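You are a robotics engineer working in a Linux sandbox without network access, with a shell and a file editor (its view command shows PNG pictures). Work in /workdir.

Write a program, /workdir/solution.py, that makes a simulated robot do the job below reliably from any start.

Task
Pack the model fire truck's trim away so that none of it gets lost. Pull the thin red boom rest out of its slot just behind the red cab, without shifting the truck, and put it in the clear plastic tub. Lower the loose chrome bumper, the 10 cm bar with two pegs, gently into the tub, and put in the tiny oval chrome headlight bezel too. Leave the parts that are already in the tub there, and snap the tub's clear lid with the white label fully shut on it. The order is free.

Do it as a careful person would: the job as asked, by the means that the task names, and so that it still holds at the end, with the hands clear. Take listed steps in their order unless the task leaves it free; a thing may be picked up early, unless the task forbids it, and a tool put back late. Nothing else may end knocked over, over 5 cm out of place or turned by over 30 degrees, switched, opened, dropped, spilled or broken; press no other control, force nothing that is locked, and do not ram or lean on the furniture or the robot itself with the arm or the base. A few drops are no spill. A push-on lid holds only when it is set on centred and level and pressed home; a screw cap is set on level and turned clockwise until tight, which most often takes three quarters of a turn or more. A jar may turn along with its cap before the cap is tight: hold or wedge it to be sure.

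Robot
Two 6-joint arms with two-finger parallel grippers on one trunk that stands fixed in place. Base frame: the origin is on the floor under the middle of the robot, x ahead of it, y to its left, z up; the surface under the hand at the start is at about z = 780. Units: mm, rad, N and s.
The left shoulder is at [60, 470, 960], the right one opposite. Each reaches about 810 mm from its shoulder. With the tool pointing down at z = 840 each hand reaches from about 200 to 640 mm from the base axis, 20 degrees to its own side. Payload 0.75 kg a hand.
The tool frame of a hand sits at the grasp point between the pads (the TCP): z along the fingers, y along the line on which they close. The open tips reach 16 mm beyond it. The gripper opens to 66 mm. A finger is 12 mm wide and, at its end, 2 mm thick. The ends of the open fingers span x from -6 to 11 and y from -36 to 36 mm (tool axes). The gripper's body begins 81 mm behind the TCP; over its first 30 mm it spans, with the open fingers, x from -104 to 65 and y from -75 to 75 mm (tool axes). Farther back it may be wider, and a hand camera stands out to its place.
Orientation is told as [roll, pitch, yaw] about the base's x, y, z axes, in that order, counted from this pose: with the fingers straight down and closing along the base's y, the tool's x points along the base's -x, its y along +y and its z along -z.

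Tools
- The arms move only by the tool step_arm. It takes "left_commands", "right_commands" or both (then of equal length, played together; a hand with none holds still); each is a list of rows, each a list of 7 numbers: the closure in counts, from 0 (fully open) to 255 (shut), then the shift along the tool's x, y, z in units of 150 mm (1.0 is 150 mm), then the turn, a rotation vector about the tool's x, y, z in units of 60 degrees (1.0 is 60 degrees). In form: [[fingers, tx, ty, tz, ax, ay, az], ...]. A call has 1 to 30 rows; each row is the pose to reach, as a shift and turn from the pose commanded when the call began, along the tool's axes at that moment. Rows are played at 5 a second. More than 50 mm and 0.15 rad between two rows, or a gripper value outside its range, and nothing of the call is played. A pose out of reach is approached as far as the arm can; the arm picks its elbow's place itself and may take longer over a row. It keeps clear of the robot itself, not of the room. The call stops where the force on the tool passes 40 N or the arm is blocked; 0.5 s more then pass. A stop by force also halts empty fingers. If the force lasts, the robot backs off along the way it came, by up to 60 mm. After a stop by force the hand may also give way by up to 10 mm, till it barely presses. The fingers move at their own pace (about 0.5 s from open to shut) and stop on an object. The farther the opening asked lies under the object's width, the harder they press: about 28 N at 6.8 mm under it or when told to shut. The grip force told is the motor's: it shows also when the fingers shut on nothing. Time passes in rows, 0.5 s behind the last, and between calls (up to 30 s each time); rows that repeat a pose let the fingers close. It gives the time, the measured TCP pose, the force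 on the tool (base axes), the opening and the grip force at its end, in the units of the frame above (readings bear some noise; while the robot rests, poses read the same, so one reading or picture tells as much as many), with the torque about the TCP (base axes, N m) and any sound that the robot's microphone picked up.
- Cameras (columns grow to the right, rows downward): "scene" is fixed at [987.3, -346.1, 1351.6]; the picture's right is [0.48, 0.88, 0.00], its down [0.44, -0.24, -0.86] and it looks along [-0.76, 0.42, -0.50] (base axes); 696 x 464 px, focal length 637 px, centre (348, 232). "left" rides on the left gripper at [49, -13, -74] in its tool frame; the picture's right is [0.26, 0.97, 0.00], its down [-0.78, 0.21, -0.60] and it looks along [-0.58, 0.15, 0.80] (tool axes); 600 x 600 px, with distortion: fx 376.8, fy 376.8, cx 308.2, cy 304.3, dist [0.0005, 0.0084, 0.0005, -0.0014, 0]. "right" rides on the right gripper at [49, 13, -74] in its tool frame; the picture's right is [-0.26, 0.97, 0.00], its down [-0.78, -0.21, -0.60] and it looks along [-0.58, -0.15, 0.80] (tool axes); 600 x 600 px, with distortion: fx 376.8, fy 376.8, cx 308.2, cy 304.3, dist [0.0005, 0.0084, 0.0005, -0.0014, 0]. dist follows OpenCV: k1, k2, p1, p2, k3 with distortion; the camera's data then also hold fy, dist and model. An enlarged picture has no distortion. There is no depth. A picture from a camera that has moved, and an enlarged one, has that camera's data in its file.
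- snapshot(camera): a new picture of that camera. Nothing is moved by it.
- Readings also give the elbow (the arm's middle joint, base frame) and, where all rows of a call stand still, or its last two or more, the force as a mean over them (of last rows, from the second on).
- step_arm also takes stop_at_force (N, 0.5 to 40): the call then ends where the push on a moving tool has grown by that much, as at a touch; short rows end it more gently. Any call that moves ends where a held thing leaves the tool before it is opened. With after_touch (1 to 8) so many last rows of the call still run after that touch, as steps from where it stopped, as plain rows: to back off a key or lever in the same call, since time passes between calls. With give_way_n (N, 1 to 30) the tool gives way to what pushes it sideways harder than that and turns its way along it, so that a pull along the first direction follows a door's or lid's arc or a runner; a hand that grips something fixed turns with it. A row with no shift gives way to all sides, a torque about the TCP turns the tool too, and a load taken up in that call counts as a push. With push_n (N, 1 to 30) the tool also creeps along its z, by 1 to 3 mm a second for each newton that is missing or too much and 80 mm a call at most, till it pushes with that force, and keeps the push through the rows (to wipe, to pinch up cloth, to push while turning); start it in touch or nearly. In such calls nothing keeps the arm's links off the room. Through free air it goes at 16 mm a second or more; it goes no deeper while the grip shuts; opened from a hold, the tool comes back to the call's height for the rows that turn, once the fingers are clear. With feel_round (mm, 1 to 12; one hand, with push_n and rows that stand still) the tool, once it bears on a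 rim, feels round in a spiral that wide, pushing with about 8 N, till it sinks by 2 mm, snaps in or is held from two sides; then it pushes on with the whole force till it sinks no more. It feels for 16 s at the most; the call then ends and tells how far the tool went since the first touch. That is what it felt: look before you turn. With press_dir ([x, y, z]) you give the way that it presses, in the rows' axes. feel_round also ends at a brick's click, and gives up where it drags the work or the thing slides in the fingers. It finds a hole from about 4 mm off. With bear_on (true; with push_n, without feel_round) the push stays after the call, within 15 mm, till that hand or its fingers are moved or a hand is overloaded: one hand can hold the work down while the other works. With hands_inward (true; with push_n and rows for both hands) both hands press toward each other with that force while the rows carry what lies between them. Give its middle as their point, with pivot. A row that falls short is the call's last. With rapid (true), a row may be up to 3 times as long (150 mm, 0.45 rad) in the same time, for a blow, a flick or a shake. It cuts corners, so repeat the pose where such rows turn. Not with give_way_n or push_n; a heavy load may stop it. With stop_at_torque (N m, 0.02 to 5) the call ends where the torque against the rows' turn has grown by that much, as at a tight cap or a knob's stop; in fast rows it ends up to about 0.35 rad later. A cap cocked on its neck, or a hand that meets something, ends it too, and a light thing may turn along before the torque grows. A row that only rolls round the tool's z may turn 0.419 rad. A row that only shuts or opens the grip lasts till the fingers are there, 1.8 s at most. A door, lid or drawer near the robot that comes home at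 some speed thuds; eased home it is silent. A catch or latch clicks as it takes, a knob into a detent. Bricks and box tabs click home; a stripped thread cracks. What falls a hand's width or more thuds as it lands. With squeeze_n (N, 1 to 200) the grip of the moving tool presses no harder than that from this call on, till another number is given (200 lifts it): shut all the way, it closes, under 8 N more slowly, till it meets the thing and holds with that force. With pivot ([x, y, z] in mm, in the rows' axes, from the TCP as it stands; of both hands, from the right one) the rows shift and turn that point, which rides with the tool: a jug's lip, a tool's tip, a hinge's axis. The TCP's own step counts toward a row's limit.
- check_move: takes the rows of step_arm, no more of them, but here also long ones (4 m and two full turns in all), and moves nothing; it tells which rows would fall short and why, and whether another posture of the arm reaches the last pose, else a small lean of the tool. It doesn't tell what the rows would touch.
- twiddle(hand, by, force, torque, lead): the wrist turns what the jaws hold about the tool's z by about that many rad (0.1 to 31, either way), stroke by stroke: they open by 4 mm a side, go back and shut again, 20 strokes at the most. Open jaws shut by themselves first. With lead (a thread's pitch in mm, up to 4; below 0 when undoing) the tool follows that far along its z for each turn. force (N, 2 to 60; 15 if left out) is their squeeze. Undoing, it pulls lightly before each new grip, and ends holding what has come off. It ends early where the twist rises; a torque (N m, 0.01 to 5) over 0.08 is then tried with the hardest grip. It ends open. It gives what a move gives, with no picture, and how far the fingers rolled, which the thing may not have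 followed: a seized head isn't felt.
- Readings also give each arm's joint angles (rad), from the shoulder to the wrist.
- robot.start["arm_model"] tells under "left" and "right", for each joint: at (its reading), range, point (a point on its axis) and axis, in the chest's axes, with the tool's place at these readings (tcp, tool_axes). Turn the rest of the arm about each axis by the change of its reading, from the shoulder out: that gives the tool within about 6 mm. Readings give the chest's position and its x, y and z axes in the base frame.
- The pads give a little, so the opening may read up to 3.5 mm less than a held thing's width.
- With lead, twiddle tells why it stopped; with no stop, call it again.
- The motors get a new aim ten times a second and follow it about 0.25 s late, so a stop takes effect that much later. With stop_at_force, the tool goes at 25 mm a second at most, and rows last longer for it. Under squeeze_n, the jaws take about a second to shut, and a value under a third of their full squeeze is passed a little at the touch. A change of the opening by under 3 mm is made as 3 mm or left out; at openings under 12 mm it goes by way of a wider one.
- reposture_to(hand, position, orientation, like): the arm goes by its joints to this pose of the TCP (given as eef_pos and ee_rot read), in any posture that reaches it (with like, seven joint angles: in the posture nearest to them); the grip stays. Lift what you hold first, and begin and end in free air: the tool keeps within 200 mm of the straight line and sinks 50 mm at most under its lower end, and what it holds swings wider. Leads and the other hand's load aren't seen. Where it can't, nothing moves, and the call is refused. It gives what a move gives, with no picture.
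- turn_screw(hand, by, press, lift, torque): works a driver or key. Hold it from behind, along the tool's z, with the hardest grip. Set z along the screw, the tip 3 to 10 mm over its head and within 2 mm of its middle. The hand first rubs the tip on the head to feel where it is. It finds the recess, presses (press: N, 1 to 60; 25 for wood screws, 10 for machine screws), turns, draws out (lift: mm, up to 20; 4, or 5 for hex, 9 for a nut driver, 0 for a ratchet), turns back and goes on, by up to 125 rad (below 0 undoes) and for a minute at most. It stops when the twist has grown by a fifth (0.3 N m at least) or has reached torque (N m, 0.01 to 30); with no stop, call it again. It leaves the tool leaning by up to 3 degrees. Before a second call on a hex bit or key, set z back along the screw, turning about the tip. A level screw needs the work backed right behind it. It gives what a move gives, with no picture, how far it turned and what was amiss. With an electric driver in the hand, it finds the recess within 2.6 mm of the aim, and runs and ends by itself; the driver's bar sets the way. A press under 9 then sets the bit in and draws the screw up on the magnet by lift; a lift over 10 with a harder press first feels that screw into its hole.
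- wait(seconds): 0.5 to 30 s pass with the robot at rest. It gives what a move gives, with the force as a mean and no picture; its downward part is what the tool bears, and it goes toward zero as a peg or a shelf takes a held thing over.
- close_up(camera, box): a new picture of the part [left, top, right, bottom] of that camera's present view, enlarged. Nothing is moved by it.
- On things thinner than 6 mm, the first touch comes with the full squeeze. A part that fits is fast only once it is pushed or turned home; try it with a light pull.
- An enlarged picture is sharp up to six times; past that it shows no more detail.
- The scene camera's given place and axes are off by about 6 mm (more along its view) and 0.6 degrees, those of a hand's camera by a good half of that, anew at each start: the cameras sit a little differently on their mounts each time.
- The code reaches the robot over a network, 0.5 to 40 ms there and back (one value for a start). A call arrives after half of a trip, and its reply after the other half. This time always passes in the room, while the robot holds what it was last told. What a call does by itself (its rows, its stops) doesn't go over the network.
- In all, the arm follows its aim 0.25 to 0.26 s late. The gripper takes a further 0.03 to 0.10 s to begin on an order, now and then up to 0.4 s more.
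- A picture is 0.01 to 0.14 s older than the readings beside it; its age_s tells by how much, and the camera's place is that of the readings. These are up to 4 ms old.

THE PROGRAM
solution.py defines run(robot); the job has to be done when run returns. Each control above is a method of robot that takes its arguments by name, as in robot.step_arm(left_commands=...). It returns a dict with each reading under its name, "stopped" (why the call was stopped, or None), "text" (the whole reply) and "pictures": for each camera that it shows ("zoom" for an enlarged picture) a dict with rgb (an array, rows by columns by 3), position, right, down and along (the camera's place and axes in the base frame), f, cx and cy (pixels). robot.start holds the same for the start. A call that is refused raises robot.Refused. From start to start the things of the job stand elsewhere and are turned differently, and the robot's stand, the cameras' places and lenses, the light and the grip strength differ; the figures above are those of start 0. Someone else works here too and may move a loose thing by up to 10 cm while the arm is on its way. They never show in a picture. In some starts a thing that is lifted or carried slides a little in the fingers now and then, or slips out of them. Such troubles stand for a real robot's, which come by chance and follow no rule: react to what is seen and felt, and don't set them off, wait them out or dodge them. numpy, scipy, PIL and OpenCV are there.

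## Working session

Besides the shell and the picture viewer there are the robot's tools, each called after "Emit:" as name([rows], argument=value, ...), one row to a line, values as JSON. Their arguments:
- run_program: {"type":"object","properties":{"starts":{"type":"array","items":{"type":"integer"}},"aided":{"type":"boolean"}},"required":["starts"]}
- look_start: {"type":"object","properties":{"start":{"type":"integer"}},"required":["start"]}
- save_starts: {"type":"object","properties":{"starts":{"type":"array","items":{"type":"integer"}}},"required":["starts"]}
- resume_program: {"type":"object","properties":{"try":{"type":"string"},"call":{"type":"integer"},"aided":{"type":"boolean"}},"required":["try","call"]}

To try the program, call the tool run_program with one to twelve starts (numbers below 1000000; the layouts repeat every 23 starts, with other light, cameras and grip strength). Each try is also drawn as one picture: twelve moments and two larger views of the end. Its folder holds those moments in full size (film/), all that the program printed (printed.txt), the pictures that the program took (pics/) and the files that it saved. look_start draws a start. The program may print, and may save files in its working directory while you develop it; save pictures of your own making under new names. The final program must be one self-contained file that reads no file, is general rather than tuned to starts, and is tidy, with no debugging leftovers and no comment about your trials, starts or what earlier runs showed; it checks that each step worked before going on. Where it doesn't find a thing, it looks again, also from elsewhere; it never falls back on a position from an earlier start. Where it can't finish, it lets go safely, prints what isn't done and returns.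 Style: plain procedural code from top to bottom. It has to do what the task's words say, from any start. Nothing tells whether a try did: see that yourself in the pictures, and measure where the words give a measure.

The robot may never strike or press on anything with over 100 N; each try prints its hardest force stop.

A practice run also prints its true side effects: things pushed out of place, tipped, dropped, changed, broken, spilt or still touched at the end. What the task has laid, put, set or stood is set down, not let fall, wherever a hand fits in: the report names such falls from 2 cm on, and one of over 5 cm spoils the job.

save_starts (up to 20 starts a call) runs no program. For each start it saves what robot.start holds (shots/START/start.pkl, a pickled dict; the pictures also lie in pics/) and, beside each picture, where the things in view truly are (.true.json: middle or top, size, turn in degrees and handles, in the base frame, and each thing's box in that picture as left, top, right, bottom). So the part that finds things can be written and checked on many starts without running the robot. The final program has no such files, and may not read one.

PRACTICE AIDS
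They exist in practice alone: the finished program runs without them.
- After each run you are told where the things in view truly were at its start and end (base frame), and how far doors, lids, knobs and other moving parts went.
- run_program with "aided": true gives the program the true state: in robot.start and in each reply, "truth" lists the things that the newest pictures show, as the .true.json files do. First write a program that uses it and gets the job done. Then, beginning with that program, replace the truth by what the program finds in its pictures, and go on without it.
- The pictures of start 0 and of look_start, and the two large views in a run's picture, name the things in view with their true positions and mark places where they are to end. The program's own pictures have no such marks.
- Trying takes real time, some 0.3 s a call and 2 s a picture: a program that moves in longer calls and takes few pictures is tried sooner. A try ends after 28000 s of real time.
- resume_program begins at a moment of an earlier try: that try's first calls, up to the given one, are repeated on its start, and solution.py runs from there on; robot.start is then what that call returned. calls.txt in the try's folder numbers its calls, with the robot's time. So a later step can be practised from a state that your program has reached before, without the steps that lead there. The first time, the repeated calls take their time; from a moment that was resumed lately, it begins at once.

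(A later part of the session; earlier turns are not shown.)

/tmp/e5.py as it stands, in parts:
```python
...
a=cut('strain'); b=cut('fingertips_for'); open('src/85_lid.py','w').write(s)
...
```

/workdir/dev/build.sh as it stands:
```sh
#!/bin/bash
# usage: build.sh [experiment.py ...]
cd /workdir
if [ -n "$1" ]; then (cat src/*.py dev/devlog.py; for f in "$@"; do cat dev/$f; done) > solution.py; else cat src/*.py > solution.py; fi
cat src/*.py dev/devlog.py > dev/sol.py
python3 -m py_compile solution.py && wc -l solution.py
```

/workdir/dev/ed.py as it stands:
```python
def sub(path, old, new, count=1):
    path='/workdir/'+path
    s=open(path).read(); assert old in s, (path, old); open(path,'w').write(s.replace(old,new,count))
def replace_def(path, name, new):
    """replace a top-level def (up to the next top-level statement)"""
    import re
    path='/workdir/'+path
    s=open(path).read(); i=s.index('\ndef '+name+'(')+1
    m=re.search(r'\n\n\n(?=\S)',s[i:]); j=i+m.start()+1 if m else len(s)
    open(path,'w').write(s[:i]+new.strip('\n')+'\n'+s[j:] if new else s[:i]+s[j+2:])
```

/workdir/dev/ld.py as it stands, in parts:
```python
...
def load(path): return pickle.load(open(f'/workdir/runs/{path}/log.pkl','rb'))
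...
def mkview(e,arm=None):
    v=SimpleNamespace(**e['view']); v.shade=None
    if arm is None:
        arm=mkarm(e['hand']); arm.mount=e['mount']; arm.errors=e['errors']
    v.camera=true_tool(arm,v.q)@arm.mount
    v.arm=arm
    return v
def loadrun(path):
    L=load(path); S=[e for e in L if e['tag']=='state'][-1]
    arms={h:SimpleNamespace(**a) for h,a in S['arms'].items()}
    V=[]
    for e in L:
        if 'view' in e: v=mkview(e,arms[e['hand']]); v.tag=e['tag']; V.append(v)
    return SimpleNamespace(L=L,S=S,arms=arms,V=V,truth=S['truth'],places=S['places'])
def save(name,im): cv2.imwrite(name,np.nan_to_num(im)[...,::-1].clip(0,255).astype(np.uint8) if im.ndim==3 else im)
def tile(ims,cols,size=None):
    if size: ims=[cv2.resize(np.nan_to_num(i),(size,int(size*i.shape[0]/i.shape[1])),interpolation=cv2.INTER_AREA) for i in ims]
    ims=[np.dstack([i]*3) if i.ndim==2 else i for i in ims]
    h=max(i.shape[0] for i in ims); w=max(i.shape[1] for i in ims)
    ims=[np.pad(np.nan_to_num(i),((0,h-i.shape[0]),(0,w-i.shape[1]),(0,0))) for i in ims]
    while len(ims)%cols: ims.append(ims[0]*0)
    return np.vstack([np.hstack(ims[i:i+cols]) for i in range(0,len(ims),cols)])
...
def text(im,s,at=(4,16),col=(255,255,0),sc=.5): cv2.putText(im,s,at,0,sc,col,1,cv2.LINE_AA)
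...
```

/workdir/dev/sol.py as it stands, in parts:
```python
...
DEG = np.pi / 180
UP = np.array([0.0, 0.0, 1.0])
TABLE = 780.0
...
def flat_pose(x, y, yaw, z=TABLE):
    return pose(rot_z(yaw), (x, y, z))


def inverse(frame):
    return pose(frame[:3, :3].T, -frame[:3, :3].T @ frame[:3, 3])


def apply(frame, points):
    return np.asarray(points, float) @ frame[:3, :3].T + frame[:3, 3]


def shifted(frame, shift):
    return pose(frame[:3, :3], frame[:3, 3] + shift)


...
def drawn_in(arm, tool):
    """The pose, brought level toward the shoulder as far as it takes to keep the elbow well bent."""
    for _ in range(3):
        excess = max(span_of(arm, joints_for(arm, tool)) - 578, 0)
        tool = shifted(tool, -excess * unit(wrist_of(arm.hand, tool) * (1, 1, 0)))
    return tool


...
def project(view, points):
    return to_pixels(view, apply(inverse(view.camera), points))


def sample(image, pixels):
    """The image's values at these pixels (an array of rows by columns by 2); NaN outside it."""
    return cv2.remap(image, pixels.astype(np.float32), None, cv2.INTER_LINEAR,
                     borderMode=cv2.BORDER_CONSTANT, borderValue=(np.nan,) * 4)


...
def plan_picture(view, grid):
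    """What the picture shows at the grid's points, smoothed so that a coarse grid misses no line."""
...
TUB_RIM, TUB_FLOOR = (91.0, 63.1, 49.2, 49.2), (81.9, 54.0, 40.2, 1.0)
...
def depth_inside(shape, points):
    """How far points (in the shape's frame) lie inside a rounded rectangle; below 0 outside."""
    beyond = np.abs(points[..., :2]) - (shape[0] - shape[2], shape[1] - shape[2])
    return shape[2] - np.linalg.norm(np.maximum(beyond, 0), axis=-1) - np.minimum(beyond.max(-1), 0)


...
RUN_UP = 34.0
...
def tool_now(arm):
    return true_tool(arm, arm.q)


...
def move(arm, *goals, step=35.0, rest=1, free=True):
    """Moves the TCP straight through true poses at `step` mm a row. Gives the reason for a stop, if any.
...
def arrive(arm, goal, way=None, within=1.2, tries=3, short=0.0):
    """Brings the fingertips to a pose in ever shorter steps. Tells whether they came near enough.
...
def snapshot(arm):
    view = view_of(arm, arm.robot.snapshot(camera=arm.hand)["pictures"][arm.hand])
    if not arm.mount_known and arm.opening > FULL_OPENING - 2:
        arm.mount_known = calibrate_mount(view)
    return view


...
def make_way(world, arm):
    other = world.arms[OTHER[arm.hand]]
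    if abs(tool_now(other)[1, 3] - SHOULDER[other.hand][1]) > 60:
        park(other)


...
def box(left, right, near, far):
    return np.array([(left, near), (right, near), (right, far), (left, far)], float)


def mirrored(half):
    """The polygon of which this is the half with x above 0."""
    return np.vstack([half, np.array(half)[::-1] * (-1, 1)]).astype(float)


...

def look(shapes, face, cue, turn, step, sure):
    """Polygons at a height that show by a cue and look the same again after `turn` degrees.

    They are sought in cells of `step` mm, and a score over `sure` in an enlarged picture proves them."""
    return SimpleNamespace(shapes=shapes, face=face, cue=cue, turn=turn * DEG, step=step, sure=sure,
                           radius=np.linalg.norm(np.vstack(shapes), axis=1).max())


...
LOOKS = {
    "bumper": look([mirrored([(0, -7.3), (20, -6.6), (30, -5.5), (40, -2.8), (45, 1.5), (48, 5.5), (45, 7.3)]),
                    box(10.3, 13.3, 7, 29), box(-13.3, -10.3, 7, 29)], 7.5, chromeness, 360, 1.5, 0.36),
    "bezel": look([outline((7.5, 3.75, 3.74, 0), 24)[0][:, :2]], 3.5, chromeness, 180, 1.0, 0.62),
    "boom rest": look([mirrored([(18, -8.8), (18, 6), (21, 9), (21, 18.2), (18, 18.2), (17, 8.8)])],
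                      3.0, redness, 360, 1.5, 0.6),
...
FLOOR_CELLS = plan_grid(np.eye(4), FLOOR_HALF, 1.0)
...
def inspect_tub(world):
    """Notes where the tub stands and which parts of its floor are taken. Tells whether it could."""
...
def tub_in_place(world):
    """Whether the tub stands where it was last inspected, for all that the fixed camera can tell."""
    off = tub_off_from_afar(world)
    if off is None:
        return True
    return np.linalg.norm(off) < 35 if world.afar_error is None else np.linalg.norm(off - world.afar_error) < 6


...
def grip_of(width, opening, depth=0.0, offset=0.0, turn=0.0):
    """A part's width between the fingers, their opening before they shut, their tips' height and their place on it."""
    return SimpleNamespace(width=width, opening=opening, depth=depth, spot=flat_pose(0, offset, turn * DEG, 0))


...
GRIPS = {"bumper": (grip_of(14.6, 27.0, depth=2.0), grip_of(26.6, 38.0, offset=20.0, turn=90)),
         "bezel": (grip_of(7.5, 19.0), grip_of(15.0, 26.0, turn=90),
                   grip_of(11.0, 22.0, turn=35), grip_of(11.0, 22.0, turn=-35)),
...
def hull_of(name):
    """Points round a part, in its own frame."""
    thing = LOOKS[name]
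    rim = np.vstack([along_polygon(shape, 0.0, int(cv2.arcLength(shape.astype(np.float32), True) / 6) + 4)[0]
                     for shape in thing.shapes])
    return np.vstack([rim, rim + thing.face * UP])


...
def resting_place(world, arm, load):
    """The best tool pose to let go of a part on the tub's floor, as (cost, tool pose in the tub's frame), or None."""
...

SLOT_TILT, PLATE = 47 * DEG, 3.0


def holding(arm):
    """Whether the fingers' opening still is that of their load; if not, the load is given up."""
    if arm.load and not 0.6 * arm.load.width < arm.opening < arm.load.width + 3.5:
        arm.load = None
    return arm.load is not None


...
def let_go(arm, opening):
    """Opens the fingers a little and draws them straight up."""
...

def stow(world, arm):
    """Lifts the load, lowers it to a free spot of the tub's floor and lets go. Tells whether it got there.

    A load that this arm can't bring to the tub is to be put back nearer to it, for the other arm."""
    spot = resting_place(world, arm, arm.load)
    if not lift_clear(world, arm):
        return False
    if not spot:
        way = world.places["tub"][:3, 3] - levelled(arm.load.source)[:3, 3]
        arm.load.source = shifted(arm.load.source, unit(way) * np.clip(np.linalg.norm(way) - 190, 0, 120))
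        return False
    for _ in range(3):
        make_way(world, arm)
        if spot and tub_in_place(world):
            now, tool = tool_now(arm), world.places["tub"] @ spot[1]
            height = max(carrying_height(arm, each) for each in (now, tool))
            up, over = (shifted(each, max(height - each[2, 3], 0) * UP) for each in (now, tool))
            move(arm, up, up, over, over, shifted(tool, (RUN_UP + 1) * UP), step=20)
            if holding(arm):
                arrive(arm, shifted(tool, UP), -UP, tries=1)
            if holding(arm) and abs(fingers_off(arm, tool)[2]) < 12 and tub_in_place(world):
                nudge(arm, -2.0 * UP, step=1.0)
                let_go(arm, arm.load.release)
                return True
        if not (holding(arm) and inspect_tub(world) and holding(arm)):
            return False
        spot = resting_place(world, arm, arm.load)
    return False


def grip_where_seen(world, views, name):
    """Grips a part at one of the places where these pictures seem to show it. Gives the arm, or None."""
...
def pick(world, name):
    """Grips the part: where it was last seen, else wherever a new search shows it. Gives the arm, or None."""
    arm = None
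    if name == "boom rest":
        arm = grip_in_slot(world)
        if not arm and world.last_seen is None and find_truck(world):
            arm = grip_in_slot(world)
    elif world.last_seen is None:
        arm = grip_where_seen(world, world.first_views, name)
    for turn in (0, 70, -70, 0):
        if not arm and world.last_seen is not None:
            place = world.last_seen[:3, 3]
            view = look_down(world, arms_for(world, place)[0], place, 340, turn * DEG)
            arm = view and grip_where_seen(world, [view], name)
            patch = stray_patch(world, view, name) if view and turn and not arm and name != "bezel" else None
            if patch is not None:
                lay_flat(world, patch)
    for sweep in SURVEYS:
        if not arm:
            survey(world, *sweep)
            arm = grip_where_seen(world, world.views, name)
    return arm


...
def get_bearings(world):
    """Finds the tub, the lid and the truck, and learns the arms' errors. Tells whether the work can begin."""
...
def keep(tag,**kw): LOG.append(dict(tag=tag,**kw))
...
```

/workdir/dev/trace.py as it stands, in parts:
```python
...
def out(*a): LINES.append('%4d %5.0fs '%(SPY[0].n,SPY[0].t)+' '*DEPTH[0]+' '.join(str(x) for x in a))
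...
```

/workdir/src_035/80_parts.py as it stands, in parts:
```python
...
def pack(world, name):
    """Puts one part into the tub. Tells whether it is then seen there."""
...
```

```bash
cd /workdir; cat > dev/e50.py <<'E'
from ed import *
# the bumper on its front
sub('src/60_parts.py','''def look(shapes, face, cue, turn, step, sure):
    """Polygons at a height that show by a cue and look the same again after `turn` degrees.

    They are sought in cells of `step` mm, and a score over `sure` in an enlarged picture proves them."""
    return SimpleNamespace(shapes=shapes, face=face, cue=cue, turn=turn * DEG, step=step, sure=sure,
                           radius=np.linalg.norm(np.vstack(shapes), axis=1).max())
''','''def look(shapes, face, cue, turn, step, sure, bulk=None):
    """Polygons at a height that show by a cue and look the same again after `turn` degrees.

    They are sought in cells of `step` mm, and a score over `sure` in an enlarged picture proves them.
    bulk is the room that the thing takes, where that is more than shows."""
    return SimpleNamespace(shapes=shapes, face=face, cue=cue, turn=turn * DEG, step=step, sure=sure,
                           bulk=bulk or shapes, radius=np.linalg.norm(np.vstack(shapes), axis=1).max())
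''')
sub('src/60_parts.py','''    "bezel": look(''','''    "bumper on its front": look([box(-47, 47, -5, 5)], 9.0, chromeness, 180, 1.5, 0.5,
                                [mirrored([(38, -17), (48, -5), (48, 5), (38, 17)])]),
    "bezel": look(''')
sub('src/75_plan.py','''                     for shape in thing.shapes])''','''                     for shape in thing.bulk])''')
sub('src/75_plan.py','''         "bezel": (grip_of(7.5''','''         "bumper on its front": (grip_of(10.0, 36.0, depth=2.0),),
         "bezel": (grip_of(7.5''')
sub('src/80_parts.py','''            arm = view and grip_where_seen(world, [view], name)
''','''            arm = view and grip_where_seen(world, [view], name)
            if view and not arm and name == "bumper":
                arm = grip_where_seen(world, [view], "bumper on its front")
''')
# sliding in the fingers, and lifting straight out
sub('src/80_parts.py','''def stow(world, arm):''','''def has_slid(arm):
    """Whether the bumper has slid along its length in the fingers; if so, its new place is noted.

    The tan strip on its top shows it: toward the camera, that ends against dark chrome."""
    if arm.load.name != "bumper" or abs(arm.load.held[0, 0]) < 0.7:
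        return False
    view, side = snapshot(arm), np.sign(arm.load.held[0, 0])
    along, across = np.meshgrid(np.arange(-24, 52, 0.5), np.linspace(0, 5, 5))
    points = np.stack([side * along, across, np.full(along.shape, LOOKS["bumper"].face)], -1)
    colours = sample(view.rgb.astype(np.float32), project(view, apply(tool_now(arm) @ arm.load.held, points)))
    warmth = np.median(np.log((colours[..., 0] + 20) / (colours[..., 2] + 20)), 0)
    runs = np.lib.stride_tricks.sliding_window_view(warmth, 60)
    contrast = np.nan_to_num(runs[:, :54].min(1) - runs[:, 56:].max(1))
    slide = along[0, contrast.argmax() + 55] - STRIP_END
    if contrast.max() < 0.15 or abs(slide) < 2.5:
        return False
    arm.load.held = arm.load.held @ flat_pose(side * slide, 0, 0, 0)
    return True


def stow(world, arm):''')
sub('src/80_parts.py','''SLOT_TILT, PLATE = 47 * DEG, 3.0
''','''SLOT_TILT, PLATE = 47 * DEG, 3.0
STRIP_END = 26.0                # from the bumper's middle, as the hand that holds it sees it
''')
sub('src/80_parts.py','''    for _ in range(3):
        make_way(world, arm)
        if spot and tub_in_place(world):''','''    for _ in range(5):
        make_way(world, arm)
        if spot and tub_in_place(world):''')
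sub('src/80_parts.py','''            move(arm, up, up, over, over, shifted(tool, (RUN_UP + 1) * UP), step=20)
            if holding(arm):
                arrive(arm, shifted(tool, UP), -UP, tries=1)
''','''            move(arm, up, up, over, step=20, rest=2)
            if holding(arm) and has_slid(arm):
                spot = resting_place(world, arm, arm.load)
                continue
            if holding(arm):
                arrive(arm, shifted(tool, UP), -UP, tries=1)
''')
sub('src/80_parts.py','''                let_go(arm, arm.load.release)
                return True
        if not (holding''','''                let_go(arm, arm.load.release)
                return True
            move(arm, over, step=12)
        if not (holding''')
E
cd dev; python3 e50.py; cd ..; dev/build.sh trace.py; cat > dev/t45.py <<'E'
from ld import *
import sol,sys
for run in sys.argv[1:]:
    R=loadrun(run); o=[]
    for e in R.L:
        if e['tag']=='inhand' and e['name']=='bumper':
            v=mkview(e); arm=v.arm; arm.q=v.q; sol.snapshot=lambda a:v; r=[]
            for s in (0,-18,-8,5,15):
                arm.load=SimpleNamespace(name='bumper',held=e['held']@flat_pose(s,0,0,0))
                r.append('%s%.1f'%('T' if has_slid(arm) else 'F',(inverse(e['held'])@arm.load.held)[0,3]))
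            o.append(' '.join(r))
    print(run,' | '.join(o))
E
cd dev; python3 t45.py 037_start101{2,3,4,5,6,7}
cat > t46.py <<'E'
from ld import *
import sys
def rim_patch(tub,views,cue,h=54):
    grid=apply(shifted(tub,h*UP),FLOOR_CELLS)
    layers=[~(cue(plan_picture(v,grid),1.0)<0.5) for v in views]
    shown=np.all(layers,0)&(np.abs(depth_inside(TUB_RIM,FLOOR_CELLS))<6)
    return shown,layers
ims=[]
for path in sorted(glob.glob('/workdir/runs/0[23]*/log.pkl')):
    run=path.split('/')[-2]
    if run<'028': continue
    try: R=loadrun(run)
    except Exception as x: continue
    o=[]; vs=[]
    for e in R.L:
        if 'view' in e and e['tag'] in('find_ring','inspect_tub'): vs.append(e)
        if e['tag']=='taken' and len(vs)>=3:
            views=[mkview(x) for x in vs[-3:]]; vs=[]
            shown,layers=rim_patch(e['tub'],views,chromeness)
            n=ndimage.binary_opening(shown,iterations=2).sum(); o.append('%d/%d'%(shown.sum(),n))
            if n>0 and len(ims)<24:
                g=apply(shifted(e['tub'],54*UP),FLOOR_CELLS)
                ims+=[plan_picture(v,g) for v in views]+[np.dstack([ndimage.binary_opening(shown,iterations=2)*255.,shown*255.,np.all(layers,0)*255.])]; text(ims[-1],run)
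    print(run,' '.join(o))
if ims: save('m1.png',tile([i.astype(np.float32) for i in ims],4,300))
E
python3 t46.py
```

```text
1890 solution.py
037_start1012 F0.0 F-18.0 F-8.0 F5.0 F15.0 | F0.0 T-0.5 T-0.5 T-0.5 T-0.5 | F0.0 T0.0 T0.0 T0.0 T0.0
037_start1013 F0.0 T1.0 T1.0 T1.0 T1.0 | F0.0 T0.5 T0.5 T0.5 T0.5 | F0.0 T0.5 T0.5 T0.5 T0.5
037_start1014 F0.0 T0.0 T0.0 T0.0 T0.0 | F0.0 T1.0 T1.0 T1.0 T1.0 | F0.0 T0.5 T0.5 T0.5 T0.5
037_start1015 F0.0 T0.0 T-0.0 T0.0 T0.0 | F0.0 T0.0 T-0.0 T0.0 T0.0 | F0.0 T0.0 T-0.0 T0.0 T0.0
037_start1016 F0.0 T-1.0 T-1.0 T-1.0 T-1.0 | F0.0 T-1.0 T-1.0 T-1.0 T-1.0 | F0.0 T-1.0 T-1.0 T-1.0 T-1.0
037_start1017 F0.0 T0.0 T0.0 T0.0 T0.0 | F0.0 T0.0 T0.0 T0.0 T0.0 | F0.0 T0.0 T0.0 T0.0 T0.0
028_start12 186/0 172/0 177/0 173/0
028_start13 166/0 169/0 170/0 165/0
028_start14 134/0 154/0 116/0 178/0
028_start15 133/0 241/0 168/0 215/0
029_start12 166/0
029_start14 154/0
030_start15 124/0 90/0 88/0 92/0
030_start16 107/0 131/13 146/13 109/13
030_start17 76/0 62/0 80/0 73/0
030_start18 120/0 157/0 117/0 128/0
031_start15 148/0 130/0 108/0 109/0
031_start16 129/0 110/0 100/0 117/0
031_start17 74/0 77/0 87/0 221/0 234/0
031_start19 140/0 142/0 152/0 153/0
032_start42 117/0 99/0 106/0 191/0
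032_start43 252/0 247/0 248/0 268/0
032_start44 111/0 118/0 115/0 118/0
032_start45 164/0 1601/1083 148/0 164/0
032_start46 183/0 208/0 213/0 234/0
032_start47 255/0 204/0 256/0 218/0
033_start45 166/0 157/0 160/0 164/0
033_start48 212/0 247/0 227/0 230/0
033_start49 71/0 87/0 62/0 80/0
033_start50 168/0 188/0 163/0 162/0
033_start51 115/0 136/0 131/0 151/0
033_start56 228/0 220/0 294/0 209/0
033_start61 151/0 181/0 165/0 187/0
034_start52 148/0 232/0 240/0 197/0
034_start53 125/0 121/0 186/0 163/0
034_start54 96/0 169/0 92/0 94/0
034_start55 126/0 117/0 131/0 123/0
034_start57 173/0 157/0 164/0 160/0
034_start58 120/0 132/0 112/0 102/0
034_start59 134/0 115/0 96/0 128/0
034_start60 161/0 190/0 200/0 202/0
034_start62 101/0 113/0 97/0 101/0
034_start63 49/0 78/0 56/0 62/0
036_start1003 169/0 157/0 161/0 172/0
036_start1011 136/0 151/0 150/0 134/0
037_start1012 207/0 156/0 202/0 172/0
037_start1013 160/0 244/0 119/0 131/0
037_start1014 215/0 185/0 226/0 206/0
037_start1015 114/0 108/0 100/0 137/0
037_start1016 189/0 234/0 224/0 232/0
037_start1017 182/0 201/0 208/0 205/0
```

```bash
cd /workdir; cat > dev/rimdrop.py <<'E'


# ---- the harness lets go of the bumper near the rim (development only)
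PENDING={'bumper':3}; RNG=[None]; AT=[None]; BAND=(-14,40)
_play=play
def play(arm,aims,**k):
    if RNG[0] is None: RNG[0]=np.random.default_rng(int(abs(arm.robot.start['left_eef_pos'][0]*10+arm.robot.start['left_wrist_force'][0]*1e3)))
    if arm.load and arm.load.name.startswith('bumper') and PENDING['bumper']:
        if AT[0] is None: AT[0]=RNG[0].uniform(*BAND)
        off=tool_now(arm)[:3,3]-arm.aim[:3,3]
        P=np.array([(a@arm.load.held)[:3,3]+off for a in aims]); d=-depth_inside(TUB_RIM,apply(inverse(WORLD[0].places['tub']),P))
        hit=(d<AT[0])&(P[:,2]>TABLE+55)
        if hit.any():
            PENDING['bumper']-=1; n=int(np.argmax(hit))+1; aims=list(aims[:n])
            if n>1 and d[n-2]>AT[0]: aims[-1]=shifted(aims[-1],(aims[-2][:3,3]-aims[-1][:3,3])*(AT[0]-d[n-1])/(d[n-2]-d[n-1]))
            _play(arm,aims+aims[-1:],**k); arm.grip=255*(1-(arm.load.width+9)/66); _play(arm,[arm.aim]*4); arm.grip=255.0; _play(arm,[arm.aim]*4)
            out('   !! DROPPED at %.0f'%AT[0]); AT[0]=None; DROPPED[0]=True; return 'dropped'
    return _play(arm,aims,**k)
DROPPED=[False]
_put_back=put_back
def put_back(world,arm):
    _put_back(world,arm)
    if DROPPED[0] and RECORD:
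        DROPPED[0]=False; inspect_tub(world); keep('dropped',truth=dict(TRUTH))
RECORD=True
def do_job(world,undone):
    if get_bearings(world) and pack(world,'bumper'): undone.remove('bumper')
    inspect_tub(world); keep('dropped',truth=dict(TRUTH))
E
python3 - <<'E'
import sys; sys.path.insert(0,'/workdir/dev')
from ed import *
sub('src/80_parts.py','np.linspace(0, 5, 5))','np.linspace(-1, 3, 5))')
E
dev/build.sh trace.py rimdrop.py; cd dev; python3 t45.py 037_start101{2,3,4,5,6,7}
```

```text
1918 solution.py
037_start1012 F0.0 F-18.0 F-8.0 F5.0 F15.0 | F0.0 T-0.5 T-0.5 T-0.5 T-0.5 | F0.0 T-0.5 T-0.5 T-0.5 T-0.5
037_start1013 F0.0 T1.0 T1.0 T1.0 T1.0 | F0.0 T0.5 T0.5 T0.5 T0.5 | F0.0 T0.5 T0.5 T0.5 T0.5
037_start1014 F0.0 T0.5 T0.5 T0.5 T0.5 | F0.0 F-18.0 F-8.0 F5.0 F15.0 | F0.0 F-18.0 F-8.0 F5.0 F15.0
037_start1015 F0.0 T-0.5 T-0.5 T-0.5 T-0.5 | F0.0 T0.0 T-0.0 T0.0 T0.0 | F0.0 T0.0 T-0.0 T0.0 T0.0
037_start1016 F0.0 T-1.0 T-1.0 T-1.0 T-1.0 | F0.0 T-1.0 T-1.0 T-1.0 T-1.0 | F0.0 T-1.0 T-1.0 T-1.0 T-1.0
037_start1017 F0.0 T0.0 T0.0 T0.0 T0.0 | F0.0 T0.0 T0.0 T0.0 T0.0 | F0.0 T0.0 T0.0 T0.0 T0.0
```

Emit:
run_program(starts=[2000,2001,2002,2003,2004,2005,2006,2007], aided=true)

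```text
start 2000: the program ran to its end; ended at 327 s after 156 calls; force stops 0; side effects: chrome bumper was let fall 4 cm into its place; picture: runs/038_start2000/film.png
truly, at the start (base frame, mm): boom rest middle [638.0, 53.0, 854.0], turned -89.0 degrees; parts tub middle [393.0, 28.0, 805.0], turned -101.0 degrees; chrome bumper middle [443.0, 263.0, 792.0], turned 13.0 degrees; headlight bezel middle [364.0, 278.0, 782.0], turned 102.0 degrees; model extinguisher middle [350.0, 31.0, 785.0], turned -95.0 degrees; roof beacon middle [405.0, 13.0, 786.0], turned -105.0 degrees; model extinguisher middle [356.0, 52.0, 785.0], turned -105.0 degrees; tub lid middle [380.0, -150.0, 783.0], turned -90.0 degrees; roof beacon middle [413.0, 44.0, 786.0], turned -105.0 degrees; truck cab middle [637.0, 128.0, 841.0], turned -89.0 degrees; model fire truck middle [640.0, -49.0, 824.0], turned -89.0 degrees; magnifier head middle [652.0, 268.0, 1254.0], turned to -0.0 degrees (shut -15.0, open 60.0); front left wheel middle [595.0, 104.0, 804.0], turned to -0.0 degrees (shut 0.0, open 360.0); rear left wheel middle [608.0, -175.0, 804.0], turned to -0.0 degrees (shut 0.0, open 360.0)
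truly, at the end (base frame, mm): boom rest middle [638.0, 53.0, 854.0], turned -89.0 degrees; parts tub middle [394.0, 29.0, 805.0], turned -101.0 degrees; chrome bumper middle [417.0, 21.0, 796.0], turned -127.0 degrees; headlight bezel middle [364.0, 278.0, 782.0], turned 102.0 degrees; wax tin middle [555.0, -480.0, 787.0], turned -90.0 degrees; cement brush middle [545.0, -661.0, 783.0], turned -92.0 degrees; dusting brush middle [507.0, -684.0, 785.0], turned -89.0 degrees; wide paint brush middle [580.0, -662.0, 784.0], turned -86.0 degrees; tub lid middle [380.0, -150.0, 783.0], turned -90.0 degrees; fine paint brush middle [612.0, -661.0, 783.0], turned -89.0 degrees; mixing cup middle [670.0, -570.0, 801.0], turned -90.0 degrees; magnifier head middle [652.0, 268.0, 1254.0], turned to -0.0 degrees (shut -15.0, open 60.0)
truly, parts that move: magnifier head turns from -15 (shut) to 60 (open) degrees: -0 at the start, -0 to -0 on the way, -0 at the end; front left wheel turns from 0 (shut) to 360 (open) degrees: -0 at the start, -0 to -0 on the way, -0 at the end; rear left wheel turns from 0 (shut) to 360 (open) degrees: -0 at the start, -0 to -0 on the way, -0 at the end; clothes peg leg turns from 0 (shut) to 14 (open) degrees: -0 at the start, -0 to -0 on the way, -0 at the end; clothes peg leg turns from 0 (shut) to 14 (open) degrees: -0 at the start, -0 to -0 on the way, -0 at the end; clothes peg leg turns from 0 (shut) to 14 (open) degrees: -0 at the start, -0 to -0 on the way, -0 at the end
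Not done: boom rest, bezel, lid
  68   146s      !! DROPPED at -9

start 2001: the program ran to its end; ended at 182 s after 93 calls; force stops 0; side effects: none; picture: runs/038_start2001/film.png
truly, at the start (base frame, mm): boom rest middle [638.0, 53.0, 854.0], turned -89.0 degrees; parts tub middle [414.0, 41.0, 805.0], turned -124.0 degrees; chrome bumper middle [376.0, 179.0, 792.0], turned -89.0 degrees; headlight bezel middle [433.0, 264.0, 782.0], turned -26.0 degrees; tub lid middle [380.0, -150.0, 783.0], turned -90.0 degrees; roof beacon middle [419.0, 23.0, 786.0], turned -128.0 degrees; model extinguisher middle [376.0, 61.0, 785.0], turned -118.0 degrees; roof beacon middle [439.0, 48.0, 786.0], turned -128.0 degrees; model extinguisher middle [389.0, 78.0, 785.0], turned -128.0 degrees; truck cab middle [637.0, 128.0, 841.0], turned -89.0 degrees; front left wheel middle [595.0, 104.0, 804.0], turned to -0.0 degrees (shut 0.0, open 360.0); rear left wheel middle [608.0, -175.0, 804.0], turned to -0.0 degrees (shut 0.0, open 360.0); model fire truck middle [640.0, -49.0, 824.0], turned -89.0 degrees
truly, at the end (base frame, mm): boom rest middle [638.0, 53.0, 854.0], turned -89.0 degrees; parts tub middle [414.0, 41.0, 805.0], turned -124.0 degrees; chrome bumper middle [455.0, 3.0, 794.0], turned -64.0 degrees; headlight bezel middle [433.0, 264.0, 782.0], turned -26.0 degrees; clothes peg leg middle [521.0, 590.0, 790.0], turned to -0.0 degrees (shut 0.0, open 14.0); wax tin middle [555.0, -480.0, 787.0], turned -90.0 degrees; clothes peg leg middle [550.0, 590.0, 790.0], turned to -0.0 degrees (shut 0.0, open 14.0); clothes peg middle [550.0, 585.0, 784.0], turned -87.0 degrees; clothes peg middle [580.0, 585.0, 784.0], turned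 -79.0 degrees; cement brush middle [545.0, -661.0, 783.0], turned -92.0 degrees; dusting brush middle [507.0, -684.0, 785.0], turned -89.0 degrees; wide paint brush middle [580.0, -662.0, 784.0], turned -86.0 degrees; tub lid middle [380.0, -150.0, 783.0], turned -90.0 degrees; fine paint brush middle [612.0, -661.0, 783.0], turned -89.0 degrees; mixing cup middle [670.0, -570.0, 801.0], turned -90.0 degrees
truly, parts that move: front left wheel turns from 0 (shut) to 360 (open) degrees: -0 at the start, -0 to -0 on the way, -0 at the end; rear left wheel turns from 0 (shut) to 360 (open) degrees: -0 at the start, -0 to -0 on the way, -0 at the end; clothes peg leg turns from 0 (shut) to 14 (open) degrees: -0 at the start, -0 to -0 on the way, -0 at the end; clothes peg leg turns from 0 (shut) to 14 (open) degrees: -0 at the start, -0 to -0 on the way, -0 at the end; clothes peg leg turns from 0 (shut) to 14 (open) degrees: -0 at the start, -0 to -0 on the way, -0 at the end; front right wheel turns from 0 (shut) to 360 (open) degrees: -0 at the start, -0 to -0 on the way, -0 at the end; clothes peg leg turns from 0 (shut) to 14 (open) degrees: -0 at the start, -0 to -0 on the way, -0 at the end
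Not done: boom rest, bezel, lid

start 2002: the program ran to its end; ended at 193 s after 98 calls; force stops 0; side effects: none; picture: runs/038_start2002/film.png
truly, at the start (base frame, mm): boom rest middle [638.0, 53.0, 854.0], turned -89.0 degrees; parts tub middle [378.0, 47.0, 805.0], turned 162.0 degrees; chrome bumper middle [458.0, 224.0, 792.0], turned 156.0 degrees; headlight bezel middle [248.0, 230.0, 782.0], turned -175.0 degrees; tub lid middle [380.0, -150.0, 783.0], turned -90.0 degrees; roof beacon middle [392.0, 25.0, 786.0], turned 158.0 degrees; roof beacon middle [362.0, 37.0, 786.0], turned 158.0 degrees; model extinguisher middle [407.0, 81.0, 785.0], turned 158.0 degrees; model extinguisher middle [386.0, 89.0, 785.0], turned 168.0 degrees; rear left wheel middle [608.0, -175.0, 804.0], turned to -0.0 degrees (shut 0.0, open 360.0); model fire truck middle [640.0, -49.0, 824.0], turned -89.0 degrees; front left wheel middle [595.0, 104.0, 804.0], turned to -0.0 degrees (shut 0.0, open 360.0); magnifier head middle [652.0, 268.0, 1254.0], turned to -0.0 degrees (shut -15.0, open 60.0); truck cab middle [637.0, 128.0, 841.0], turned -89.0 degrees; front right wheel middle [679.0, 106.0, 804.0], turned to -0.0 degrees (shut 0.0, open 360.0)
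truly, at the end (base frame, mm): boom rest middle [638.0, 53.0, 854.0], turned -89.0 degrees; parts tub middle [378.0, 47.0, 805.0], turned 162.0 degrees; chrome bumper middle [368.0, 12.0, 794.0], turned 102.0 degrees; headlight bezel middle [248.0, 230.0, 782.0], turned -175.0 degrees; wax tin middle [555.0, -480.0, 787.0], turned -90.0 degrees; cement brush middle [545.0, -661.0, 783.0], turned -92.0 degrees; dusting brush middle [507.0, -684.0, 785.0], turned -89.0 degrees; wide paint brush middle [580.0, -662.0, 784.0], turned -86.0 degrees; tub lid middle [380.0, -150.0, 783.0], turned -90.0 degrees; fine paint brush middle [612.0, -661.0, 783.0], turned -89.0 degrees; mixing cup middle [670.0, -570.0, 801.0], turned -90.0 degrees; model extinguisher middle [386.0, 89.0, 785.0], turned 168.0 degrees
truly, parts that move: rear left wheel turns from 0 (shut) to 360 (open) degrees: -0 at the start, -0 to -0 on the way, -0 at the end; front left wheel turns from 0 (shut) to 360 (open) degrees: -0 at the start, -0 to -0 on the way, -0 at the end; magnifier head turns from -15 (shut) to 60 (open) degrees: -0 at the start, -0 to -0 on the way, -0 at the end; front right wheel turns from 0 (shut) to 360 (open) degrees: -0 at the start, -0 to -0 on the way, -0 at the end; clothes peg leg turns from 0 (shut) to 14 (open) degrees: -0 at the start, -0 to -0 on the way, -0 at the end; clothes peg leg turns from 0 (shut) to 14 (open) degrees: -0 at the start, -0 to -0 on the way, -0 at the end; clothes peg leg turns from 0 (shut) to 14 (open) degrees: -0 at the start, -0 to -0 on the way, -0 at the end; clothes peg leg turns from 0 (shut) to 14 (open) degrees: -0 at the start, -0 to -0 on the way, -0 at the end
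Not done: boom rest, bezel, lid

start 2003: the program ran to its end; ended at 309 s after 155 calls; force stops 0; side effects: none; picture: runs/038_start2003/film.png
truly, at the start (base frame, mm): boom rest middle [638.0, 54.0, 854.0], turned -89.0 degrees; parts tub middle [405.0, 39.0, 805.0], turned -171.0 degrees; chrome bumper middle [348.0, 219.0, 792.0], turned 177.0 degrees; headlight bezel middle [295.0, 220.0, 782.0], turned 55.0 degrees; tub lid middle [380.0, -150.0, 783.0], turned -90.0 degrees; model extinguisher middle [393.0, 80.0, 785.0], turned -165.0 degrees; model extinguisher middle [416.0, 83.0, 785.0], turned -175.0 degrees; roof beacon middle [395.0, 23.0, 786.0], turned -175.0 degrees; roof beacon middle [427.0, 25.0, 786.0], turned -175.0 degrees; truck cab middle [637.0, 128.0, 841.0], turned -89.0 degrees; front left wheel middle [595.0, 104.0, 804.0], turned to -0.0 degrees (shut 0.0, open 360.0); rear left wheel middle [608.0, -175.0, 804.0], turned to -0.0 degrees (shut 0.0, open 360.0); model fire truck middle [640.0, -49.0, 824.0], turned -89.0 degrees; magnifier head middle [651.0, 268.0, 1254.0], turned to -0.0 degrees (shut -15.0, open 60.0)
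truly, at the end (base frame, mm): boom rest middle [638.0, 54.0, 854.0], turned -89.0 degrees; parts tub middle [406.0, 23.0, 805.0], turned -168.0 degrees; chrome bumper middle [394.0, 64.0, 800.0], turned -151.0 degrees; headlight bezel middle [295.0, 220.0, 782.0], turned 55.0 degrees; wax tin middle [555.0, -480.0, 787.0], turned -90.0 degrees; cement brush middle [545.0, -661.0, 783.0], turned -92.0 degrees; dusting brush middle [507.0, -684.0, 785.0], turned -89.0 degrees; wide paint brush middle [580.0, -662.0, 784.0], turned -86.0 degrees; tub lid middle [380.0, -150.0, 783.0], turned -90.0 degrees; fine paint brush middle [612.0, -661.0, 783.0], turned -89.0 degrees; mixing cup middle [670.0, -570.0, 801.0], turned -90.0 degrees; magnifier head middle [651.0, 268.0, 1254.0], turned to -0.0 degrees (shut -15.0, open 60.0)
truly, parts that move: front left wheel turns from 0 (shut) to 360 (open) degrees: -0 at the start, -0 to -0 on the way, -0 at the end; rear left wheel turns from 0 (shut) to 360 (open) degrees: -0 at the start, -0 to -0 on the way, -0 at the end; magnifier head turns from -15 (shut) to 60 (open) degrees: -0 at the start, -0 to -0 on the way, -0 at the end; clothes peg leg turns from 0 (shut) to 14 (open) degrees: -0 at the start, -0 to -0 on the way, -0 at the end; clothes peg leg turns from 0 (shut) to 14 (open) degrees: -0 at the start, -0 to -0 on the way, -0 at the end; clothes peg leg turns from 0 (shut) to 14 (open) degrees: -0 at the start, -0 to -0 on the way, -0 at the end; clothes peg leg turns from 0 (shut) to 14 (open) degrees: -0 at the start, -0 to -0 on the way, -0 at the end
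Not done: boom rest, bezel, lid
  67   138s      !! DROPPED at 17
  71   142s       !! DROPPED at 29

start 2004: the program ran to its end; ended at 544 s after 282 calls; force stops 0; side effects: bumper was dropped, not set down; chrome bumper was let fall 6 cm into its place; picture: runs/038_start2004/film.png
truly, at the start (base frame, mm): boom rest middle [638.0, 53.0, 854.0], turned -89.0 degrees; parts tub middle [368.0, 36.0, 805.0], turned -80.0 degrees; chrome bumper middle [335.0, 272.0, 792.0], turned -18.0 degrees; headlight bezel middle [449.0, 150.0, 782.0], turned -24.0 degrees; tub lid middle [380.0, -150.0, 783.0], turned -90.0 degrees; model extinguisher middle [327.0, 23.0, 785.0], turned -74.0 degrees; model extinguisher middle [324.0, 45.0, 785.0], turned -84.0 degrees; roof beacon middle [385.0, 27.0, 786.0], turned -84.0 degrees; roof beacon middle [381.0, 59.0, 786.0], turned -84.0 degrees; truck cab middle [637.0, 128.0, 841.0], turned -89.0 degrees; front left wheel middle [595.0, 104.0, 804.0], turned to -0.0 degrees (shut 0.0, open 360.0); rear left wheel middle [608.0, -175.0, 804.0], turned to -0.0 degrees (shut 0.0, open 360.0); model fire truck middle [640.0, -49.0, 824.0], turned -89.0 degrees
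truly, at the end (base frame, mm): boom rest middle [638.0, 53.0, 854.0], turned -89.0 degrees; parts tub middle [369.0, 33.0, 805.0], turned -80.0 degrees; chrome bumper middle [387.0, 59.0, 794.0], turned -75.0 degrees; headlight bezel middle [449.0, 150.0, 782.0], turned -24.0 degrees; wax tin middle [555.0, -480.0, 787.0], turned -90.0 degrees; cement brush middle [545.0, -661.0, 783.0], turned -92.0 degrees; dusting brush middle [507.0, -684.0, 785.0], turned -89.0 degrees; wide paint brush middle [580.0, -662.0, 784.0], turned -86.0 degrees; tub lid middle [380.0, -150.0, 783.0], turned -90.0 degrees; fine paint brush middle [612.0, -661.0, 783.0], turned -89.0 degrees; mixing cup middle [670.0, -570.0, 801.0], turned -90.0 degrees
truly, parts that move: front left wheel turns from 0 (shut) to 360 (open) degrees: -0 at the start, -0 to -0 on the way, -0 at the end; rear left wheel turns from 0 (shut) to 360 (open) degrees: -0 at the start, -0 to -0 on the way, -0 at the end; clothes peg leg turns from 0 (shut) to 14 (open) degrees: -0 at the start, -0 to -0 on the way, -0 at the end; clothes peg leg turns from 0 (shut) to 14 (open) degrees: -0 at the start, -0 to -0 on the way, -0 at the end; clothes peg leg turns from 0 (shut) to 14 (open) degrees: -0 at the start, -0 to -0 on the way, -0 at the end; front right wheel turns from 0 (shut) to 360 (open) degrees: -0 at the start, -0 to -0 on the way, -0 at the end; clothes peg leg turns from 0 (shut) to 14 (open) degrees: -0 at the start, -0 to -0 on the way, -0 at the end
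Not done: boom rest, bezel, lid
  69   139s      !! DROPPED at 15
 154   283s      !! DROPPED at 15
 188   352s      !! DROPPED at -13

start 2005: the program ran to its end; ended at 396 s after 221 calls; force stops 0; side effects: none; picture: runs/038_start2005/film.png
truly, at the start (base frame, mm): boom rest middle [638.0, 103.0, 854.0], turned -89.0 degrees; parts tub middle [380.0, 80.0, 805.0], turned -90.0 degrees; chrome bumper middle [388.0, 217.0, 792.0], turned 62.0 degrees; headlight bezel middle [264.0, 225.0, 782.0], turned -83.0 degrees; tub lid middle [380.0, -100.0, 783.0], turned -90.0 degrees; roof beacon middle [395.0, 68.0, 786.0], turned -94.0 degrees; model extinguisher middle [337.0, 75.0, 785.0], turned -84.0 degrees; model extinguisher middle [339.0, 97.0, 785.0], turned -94.0 degrees; roof beacon middle [397.0, 100.0, 786.0], turned -94.0 degrees; rear left wheel middle [608.0, -125.0, 804.0], turned to -0.0 degrees (shut 0.0, open 360.0); model fire truck middle [640.0, 1.0, 824.0], turned -89.0 degrees; front left wheel middle [595.0, 154.0, 804.0], turned to -0.0 degrees (shut 0.0, open 360.0); truck cab middle [637.0, 178.0, 841.0], turned -89.0 degrees
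truly, at the end (base frame, mm): boom rest middle [638.0, 103.0, 854.0], turned -89.0 degrees; parts tub middle [380.0, 80.0, 805.0], turned -90.0 degrees; chrome bumper middle [418.0, 83.0, 794.0], turned -150.0 degrees; headlight bezel middle [264.0, 225.0, 782.0], turned -83.0 degrees; wax tin middle [555.0, -430.0, 787.0], turned -90.0 degrees; dusting brush middle [507.0, -634.0, 785.0], turned -89.0 degrees; cement brush middle [545.0, -611.0, 783.0], turned -92.0 degrees; wide paint brush middle [580.0, -612.0, 784.0], turned -86.0 degrees; clothes peg leg middle [579.0, 640.0, 790.0], turned to -0.0 degrees (shut 0.0, open 14.0); clothes peg middle [580.0, 635.0, 784.0], turned -79.0 degrees; fine paint brush middle [612.0, -611.0, 783.0], turned -89.0 degrees; mixing cup middle [670.0, -520.0, 801.0], turned -90.0 degrees; model extinguisher middle [339.0, 97.0, 785.0], turned -94.0 degrees; tub lid middle [380.0, -100.0, 783.0], turned -90.0 degrees; roof beacon middle [397.0, 100.0, 786.0], turned -95.0 degrees; mixing cup middle [695.0, -590.0, 801.0], turned -90.0 degrees
truly, parts that move: rear left wheel turns from 0 (shut) to 360 (open) degrees: -0 at the start, -0 to -0 on the way, -0 at the end; front left wheel turns from 0 (shut) to 360 (open) degrees: -0 at the start, -0 to -0 on the way, -0 at the end; clothes peg leg turns from 0 (shut) to 14 (open) degrees: -0 at the start, -0 to -0 on the way, -0 at the end; clothes peg leg turns from 0 (shut) to 14 (open) degrees: -0 at the start, -0 to -0 on the way, -0 at the end; clothes peg leg turns from 0 (shut) to 14 (open) degrees: -0 at the start, -0 to -0 on the way, -0 at the end; clothes peg leg turns from 0 (shut) to 14 (open) degrees: -0 at the start, -0 to -0 on the way, -0 at the end; front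 right wheel turns from 0 (shut) to 360 (open) degrees: -0 at the start, -0 to -0 on the way, -0 at the end
Not done: boom rest, bezel, lid
  68   132s      !! DROPPED at 17
 100   193s      !! DROPPED at 6
 151   277s      !! DROPPED at 19

start 2006: the program ran to its end; ended at 179 s after 93 calls; force stops 0; side effects: none; picture: runs/038_start2006/film.png
truly, at the start (base frame, mm): boom rest middle [638.0, 53.0, 854.0], turned -89.0 degrees; parts tub middle [380.0, 30.0, 805.0], turned -90.0 degrees; chrome bumper middle [372.0, 248.0, 792.0], turned 58.0 degrees; headlight bezel middle [345.0, 115.0, 782.0], turned 84.0 degrees; tub lid middle [380.0, -150.0, 783.0], turned -90.0 degrees; model extinguisher middle [337.0, 25.0, 785.0], turned -84.0 degrees; roof beacon middle [395.0, 18.0, 786.0], turned -94.0 degrees; model extinguisher middle [339.0, 47.0, 785.0], turned -94.0 degrees; roof beacon middle [397.0, 50.0, 786.0], turned -94.0 degrees; rear left wheel middle [608.0, -175.0, 804.0], turned to -0.0 degrees (shut 0.0, open 360.0); model fire truck middle [640.0, -49.0, 824.0], turned -89.0 degrees; front left wheel middle [595.0, 104.0, 804.0], turned to -0.0 degrees (shut 0.0, open 360.0); truck cab middle [637.0, 128.0, 841.0], turned -89.0 degrees; rear right wheel middle [677.0, -173.0, 804.0], turned to -0.0 degrees (shut 0.0, open 360.0)
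truly, at the end (base frame, mm): boom rest middle [638.0, 53.0, 854.0], turned -89.0 degrees; parts tub middle [380.0, 30.0, 805.0], turned -90.0 degrees; chrome bumper middle [437.0, 30.0, 794.0], turned -1.0 degrees; headlight bezel middle [345.0, 115.0, 782.0], turned 84.0 degrees; wax tin middle [555.0, -480.0, 787.0], turned -90.0 degrees; cement brush middle [545.0, -661.0, 783.0], turned -92.0 degrees; dusting brush middle [507.0, -684.0, 785.0], turned -89.0 degrees; wide paint brush middle [580.0, -662.0, 784.0], turned -86.0 degrees; tub lid middle [380.0, -150.0, 783.0], turned -90.0 degrees; fine paint brush middle [612.0, -661.0, 783.0], turned -89.0 degrees; mixing cup middle [670.0, -570.0, 801.0], turned -90.0 degrees
truly, parts that move: rear left wheel turns from 0 (shut) to 360 (open) degrees: -0 at the start, -0 to -0 on the way, -0 at the end; front left wheel turns from 0 (shut) to 360 (open) degrees: -0 at the start, -0 to -0 on the way, -0 at the end; rear right wheel turns from 0 (shut) to 360 (open) degrees: -0 at the start, -0 to -0 on the way, -0 at the end; clothes peg leg turns from 0 (shut) to 14 (open) degrees: -0 at the start, -0 to -0 on the way, -0 at the end; clothes peg leg turns from 0 (shut) to 14 (open) degrees: -0 at the start, -0 to -0 on the way, -0 at the end; clothes peg leg turns from 0 (shut) to 14 (open) degrees: -0 at the start, -0 to -0 on the way, -0 at the end; front right wheel turns from 0 (shut) to 360 (open) degrees: -0 at the start, -0 to -0 on the way, -0 at the end; clothes peg leg turns from 0 (shut) to 14 (open) degrees: -0 at the start, -0 to -0 on the way, -0 at the end
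Not done: boom rest, bezel, lid

start 2007: the program ran to its end; ended at 300 s after 149 calls; force stops 0; side effects: bumper was dropped, not set down; chrome bumper was let fall 6 cm into its place; picture: runs/038_start2007/film.png
truly, at the start (base frame, mm): boom rest middle [638.0, 53.0, 854.0], turned -89.0 degrees; parts tub middle [398.0, 48.0, 805.0], turned -42.0 degrees; chrome bumper middle [387.0, 283.0, 792.0], turned -16.0 degrees; headlight bezel middle [256.0, 284.0, 782.0], turned -63.0 degrees; dusting brush middle [507.0, -684.0, 785.0], turned -89.0 degrees; roof beacon middle [395.0, 74.0, 786.0], turned -46.0 degrees; cement brush middle [545.0, -661.0, 783.0], turned -92.0 degrees; roof beacon middle [417.0, 51.0, 786.0], turned -46.0 degrees; model extinguisher middle [358.0, 29.0, 785.0], turned -46.0 degrees; wide paint brush middle [580.0, -662.0, 784.0], turned -86.0 degrees; model extinguisher middle [373.0, 13.0, 785.0], turned -36.0 degrees; truck cab middle [637.0, 128.0, 841.0], turned -89.0 degrees; fine paint brush middle [612.0, -661.0, 783.0], turned -89.0 degrees; wax tin middle [555.0, -480.0, 787.0], turned -90.0 degrees; magnifier head middle [652.0, 268.0, 1254.0], turned to -0.0 degrees (shut -15.0, open 60.0); sanding block middle [600.0, -850.0, 791.0], turned -20.0 degrees
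truly, at the end (base frame, mm): boom rest middle [638.0, 53.0, 854.0], turned -89.0 degrees; parts tub middle [398.0, 48.0, 805.0], turned -42.0 degrees; chrome bumper middle [418.0, 78.0, 794.0], turned -103.0 degrees; headlight bezel middle [256.0, 284.0, 782.0], turned -63.0 degrees; wax tin middle [555.0, -480.0, 787.0], turned -90.0 degrees; cement brush middle [545.0, -661.0, 783.0], turned -92.0 degrees; dusting brush middle [507.0, -684.0, 785.0], turned -89.0 degrees; wide paint brush middle [580.0, -662.0, 784.0], turned -86.0 degrees; tub lid middle [380.0, -150.0, 783.0], turned -90.0 degrees; fine paint brush middle [612.0, -661.0, 783.0], turned -89.0 degrees; mixing cup middle [670.0, -570.0, 801.0], turned -90.0 degrees; magnifier head middle [652.0, 268.0, 1254.0], turned to -0.0 degrees (shut -15.0, open 60.0)
truly, parts that move: magnifier head turns from -15 (shut) to 60 (open) degrees: -0 at the start, -0 to -0 on the way, -0 at the end; front right wheel turns from 0 (shut) to 360 (open) degrees: -0 at the start, -0 to -0 on the way, -0 at the end; clothes peg leg turns from 0 (shut) to 14 (open) degrees: -0 at the start, -0 to -0 on the way, -0 at the end; front left wheel turns from 0 (shut) to 360 (open) degrees: -0 at the start, -0 to -0 on the way, -0 at the end; rear left wheel turns from 0 (shut) to 360 (open) degrees: -0 at the start, -0 to -0 on the way, -0 at the end; rear right wheel turns from 0 (shut) to 360 (open) degrees: -0 at the start, -0 to -0 on the way, -0 at the end; clothes peg leg turns from 0 (shut) to 14 (open) degrees: -0 at the start, -0 to -0 on the way, -0 at the end; clothes peg leg turns from 0 (shut) to 14 (open) degrees: -0 at the start, -0 to -0 on the way, -0 at the end
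Not done: boom rest, bezel, lid
  71   148s      !! DROPPED at 20
```

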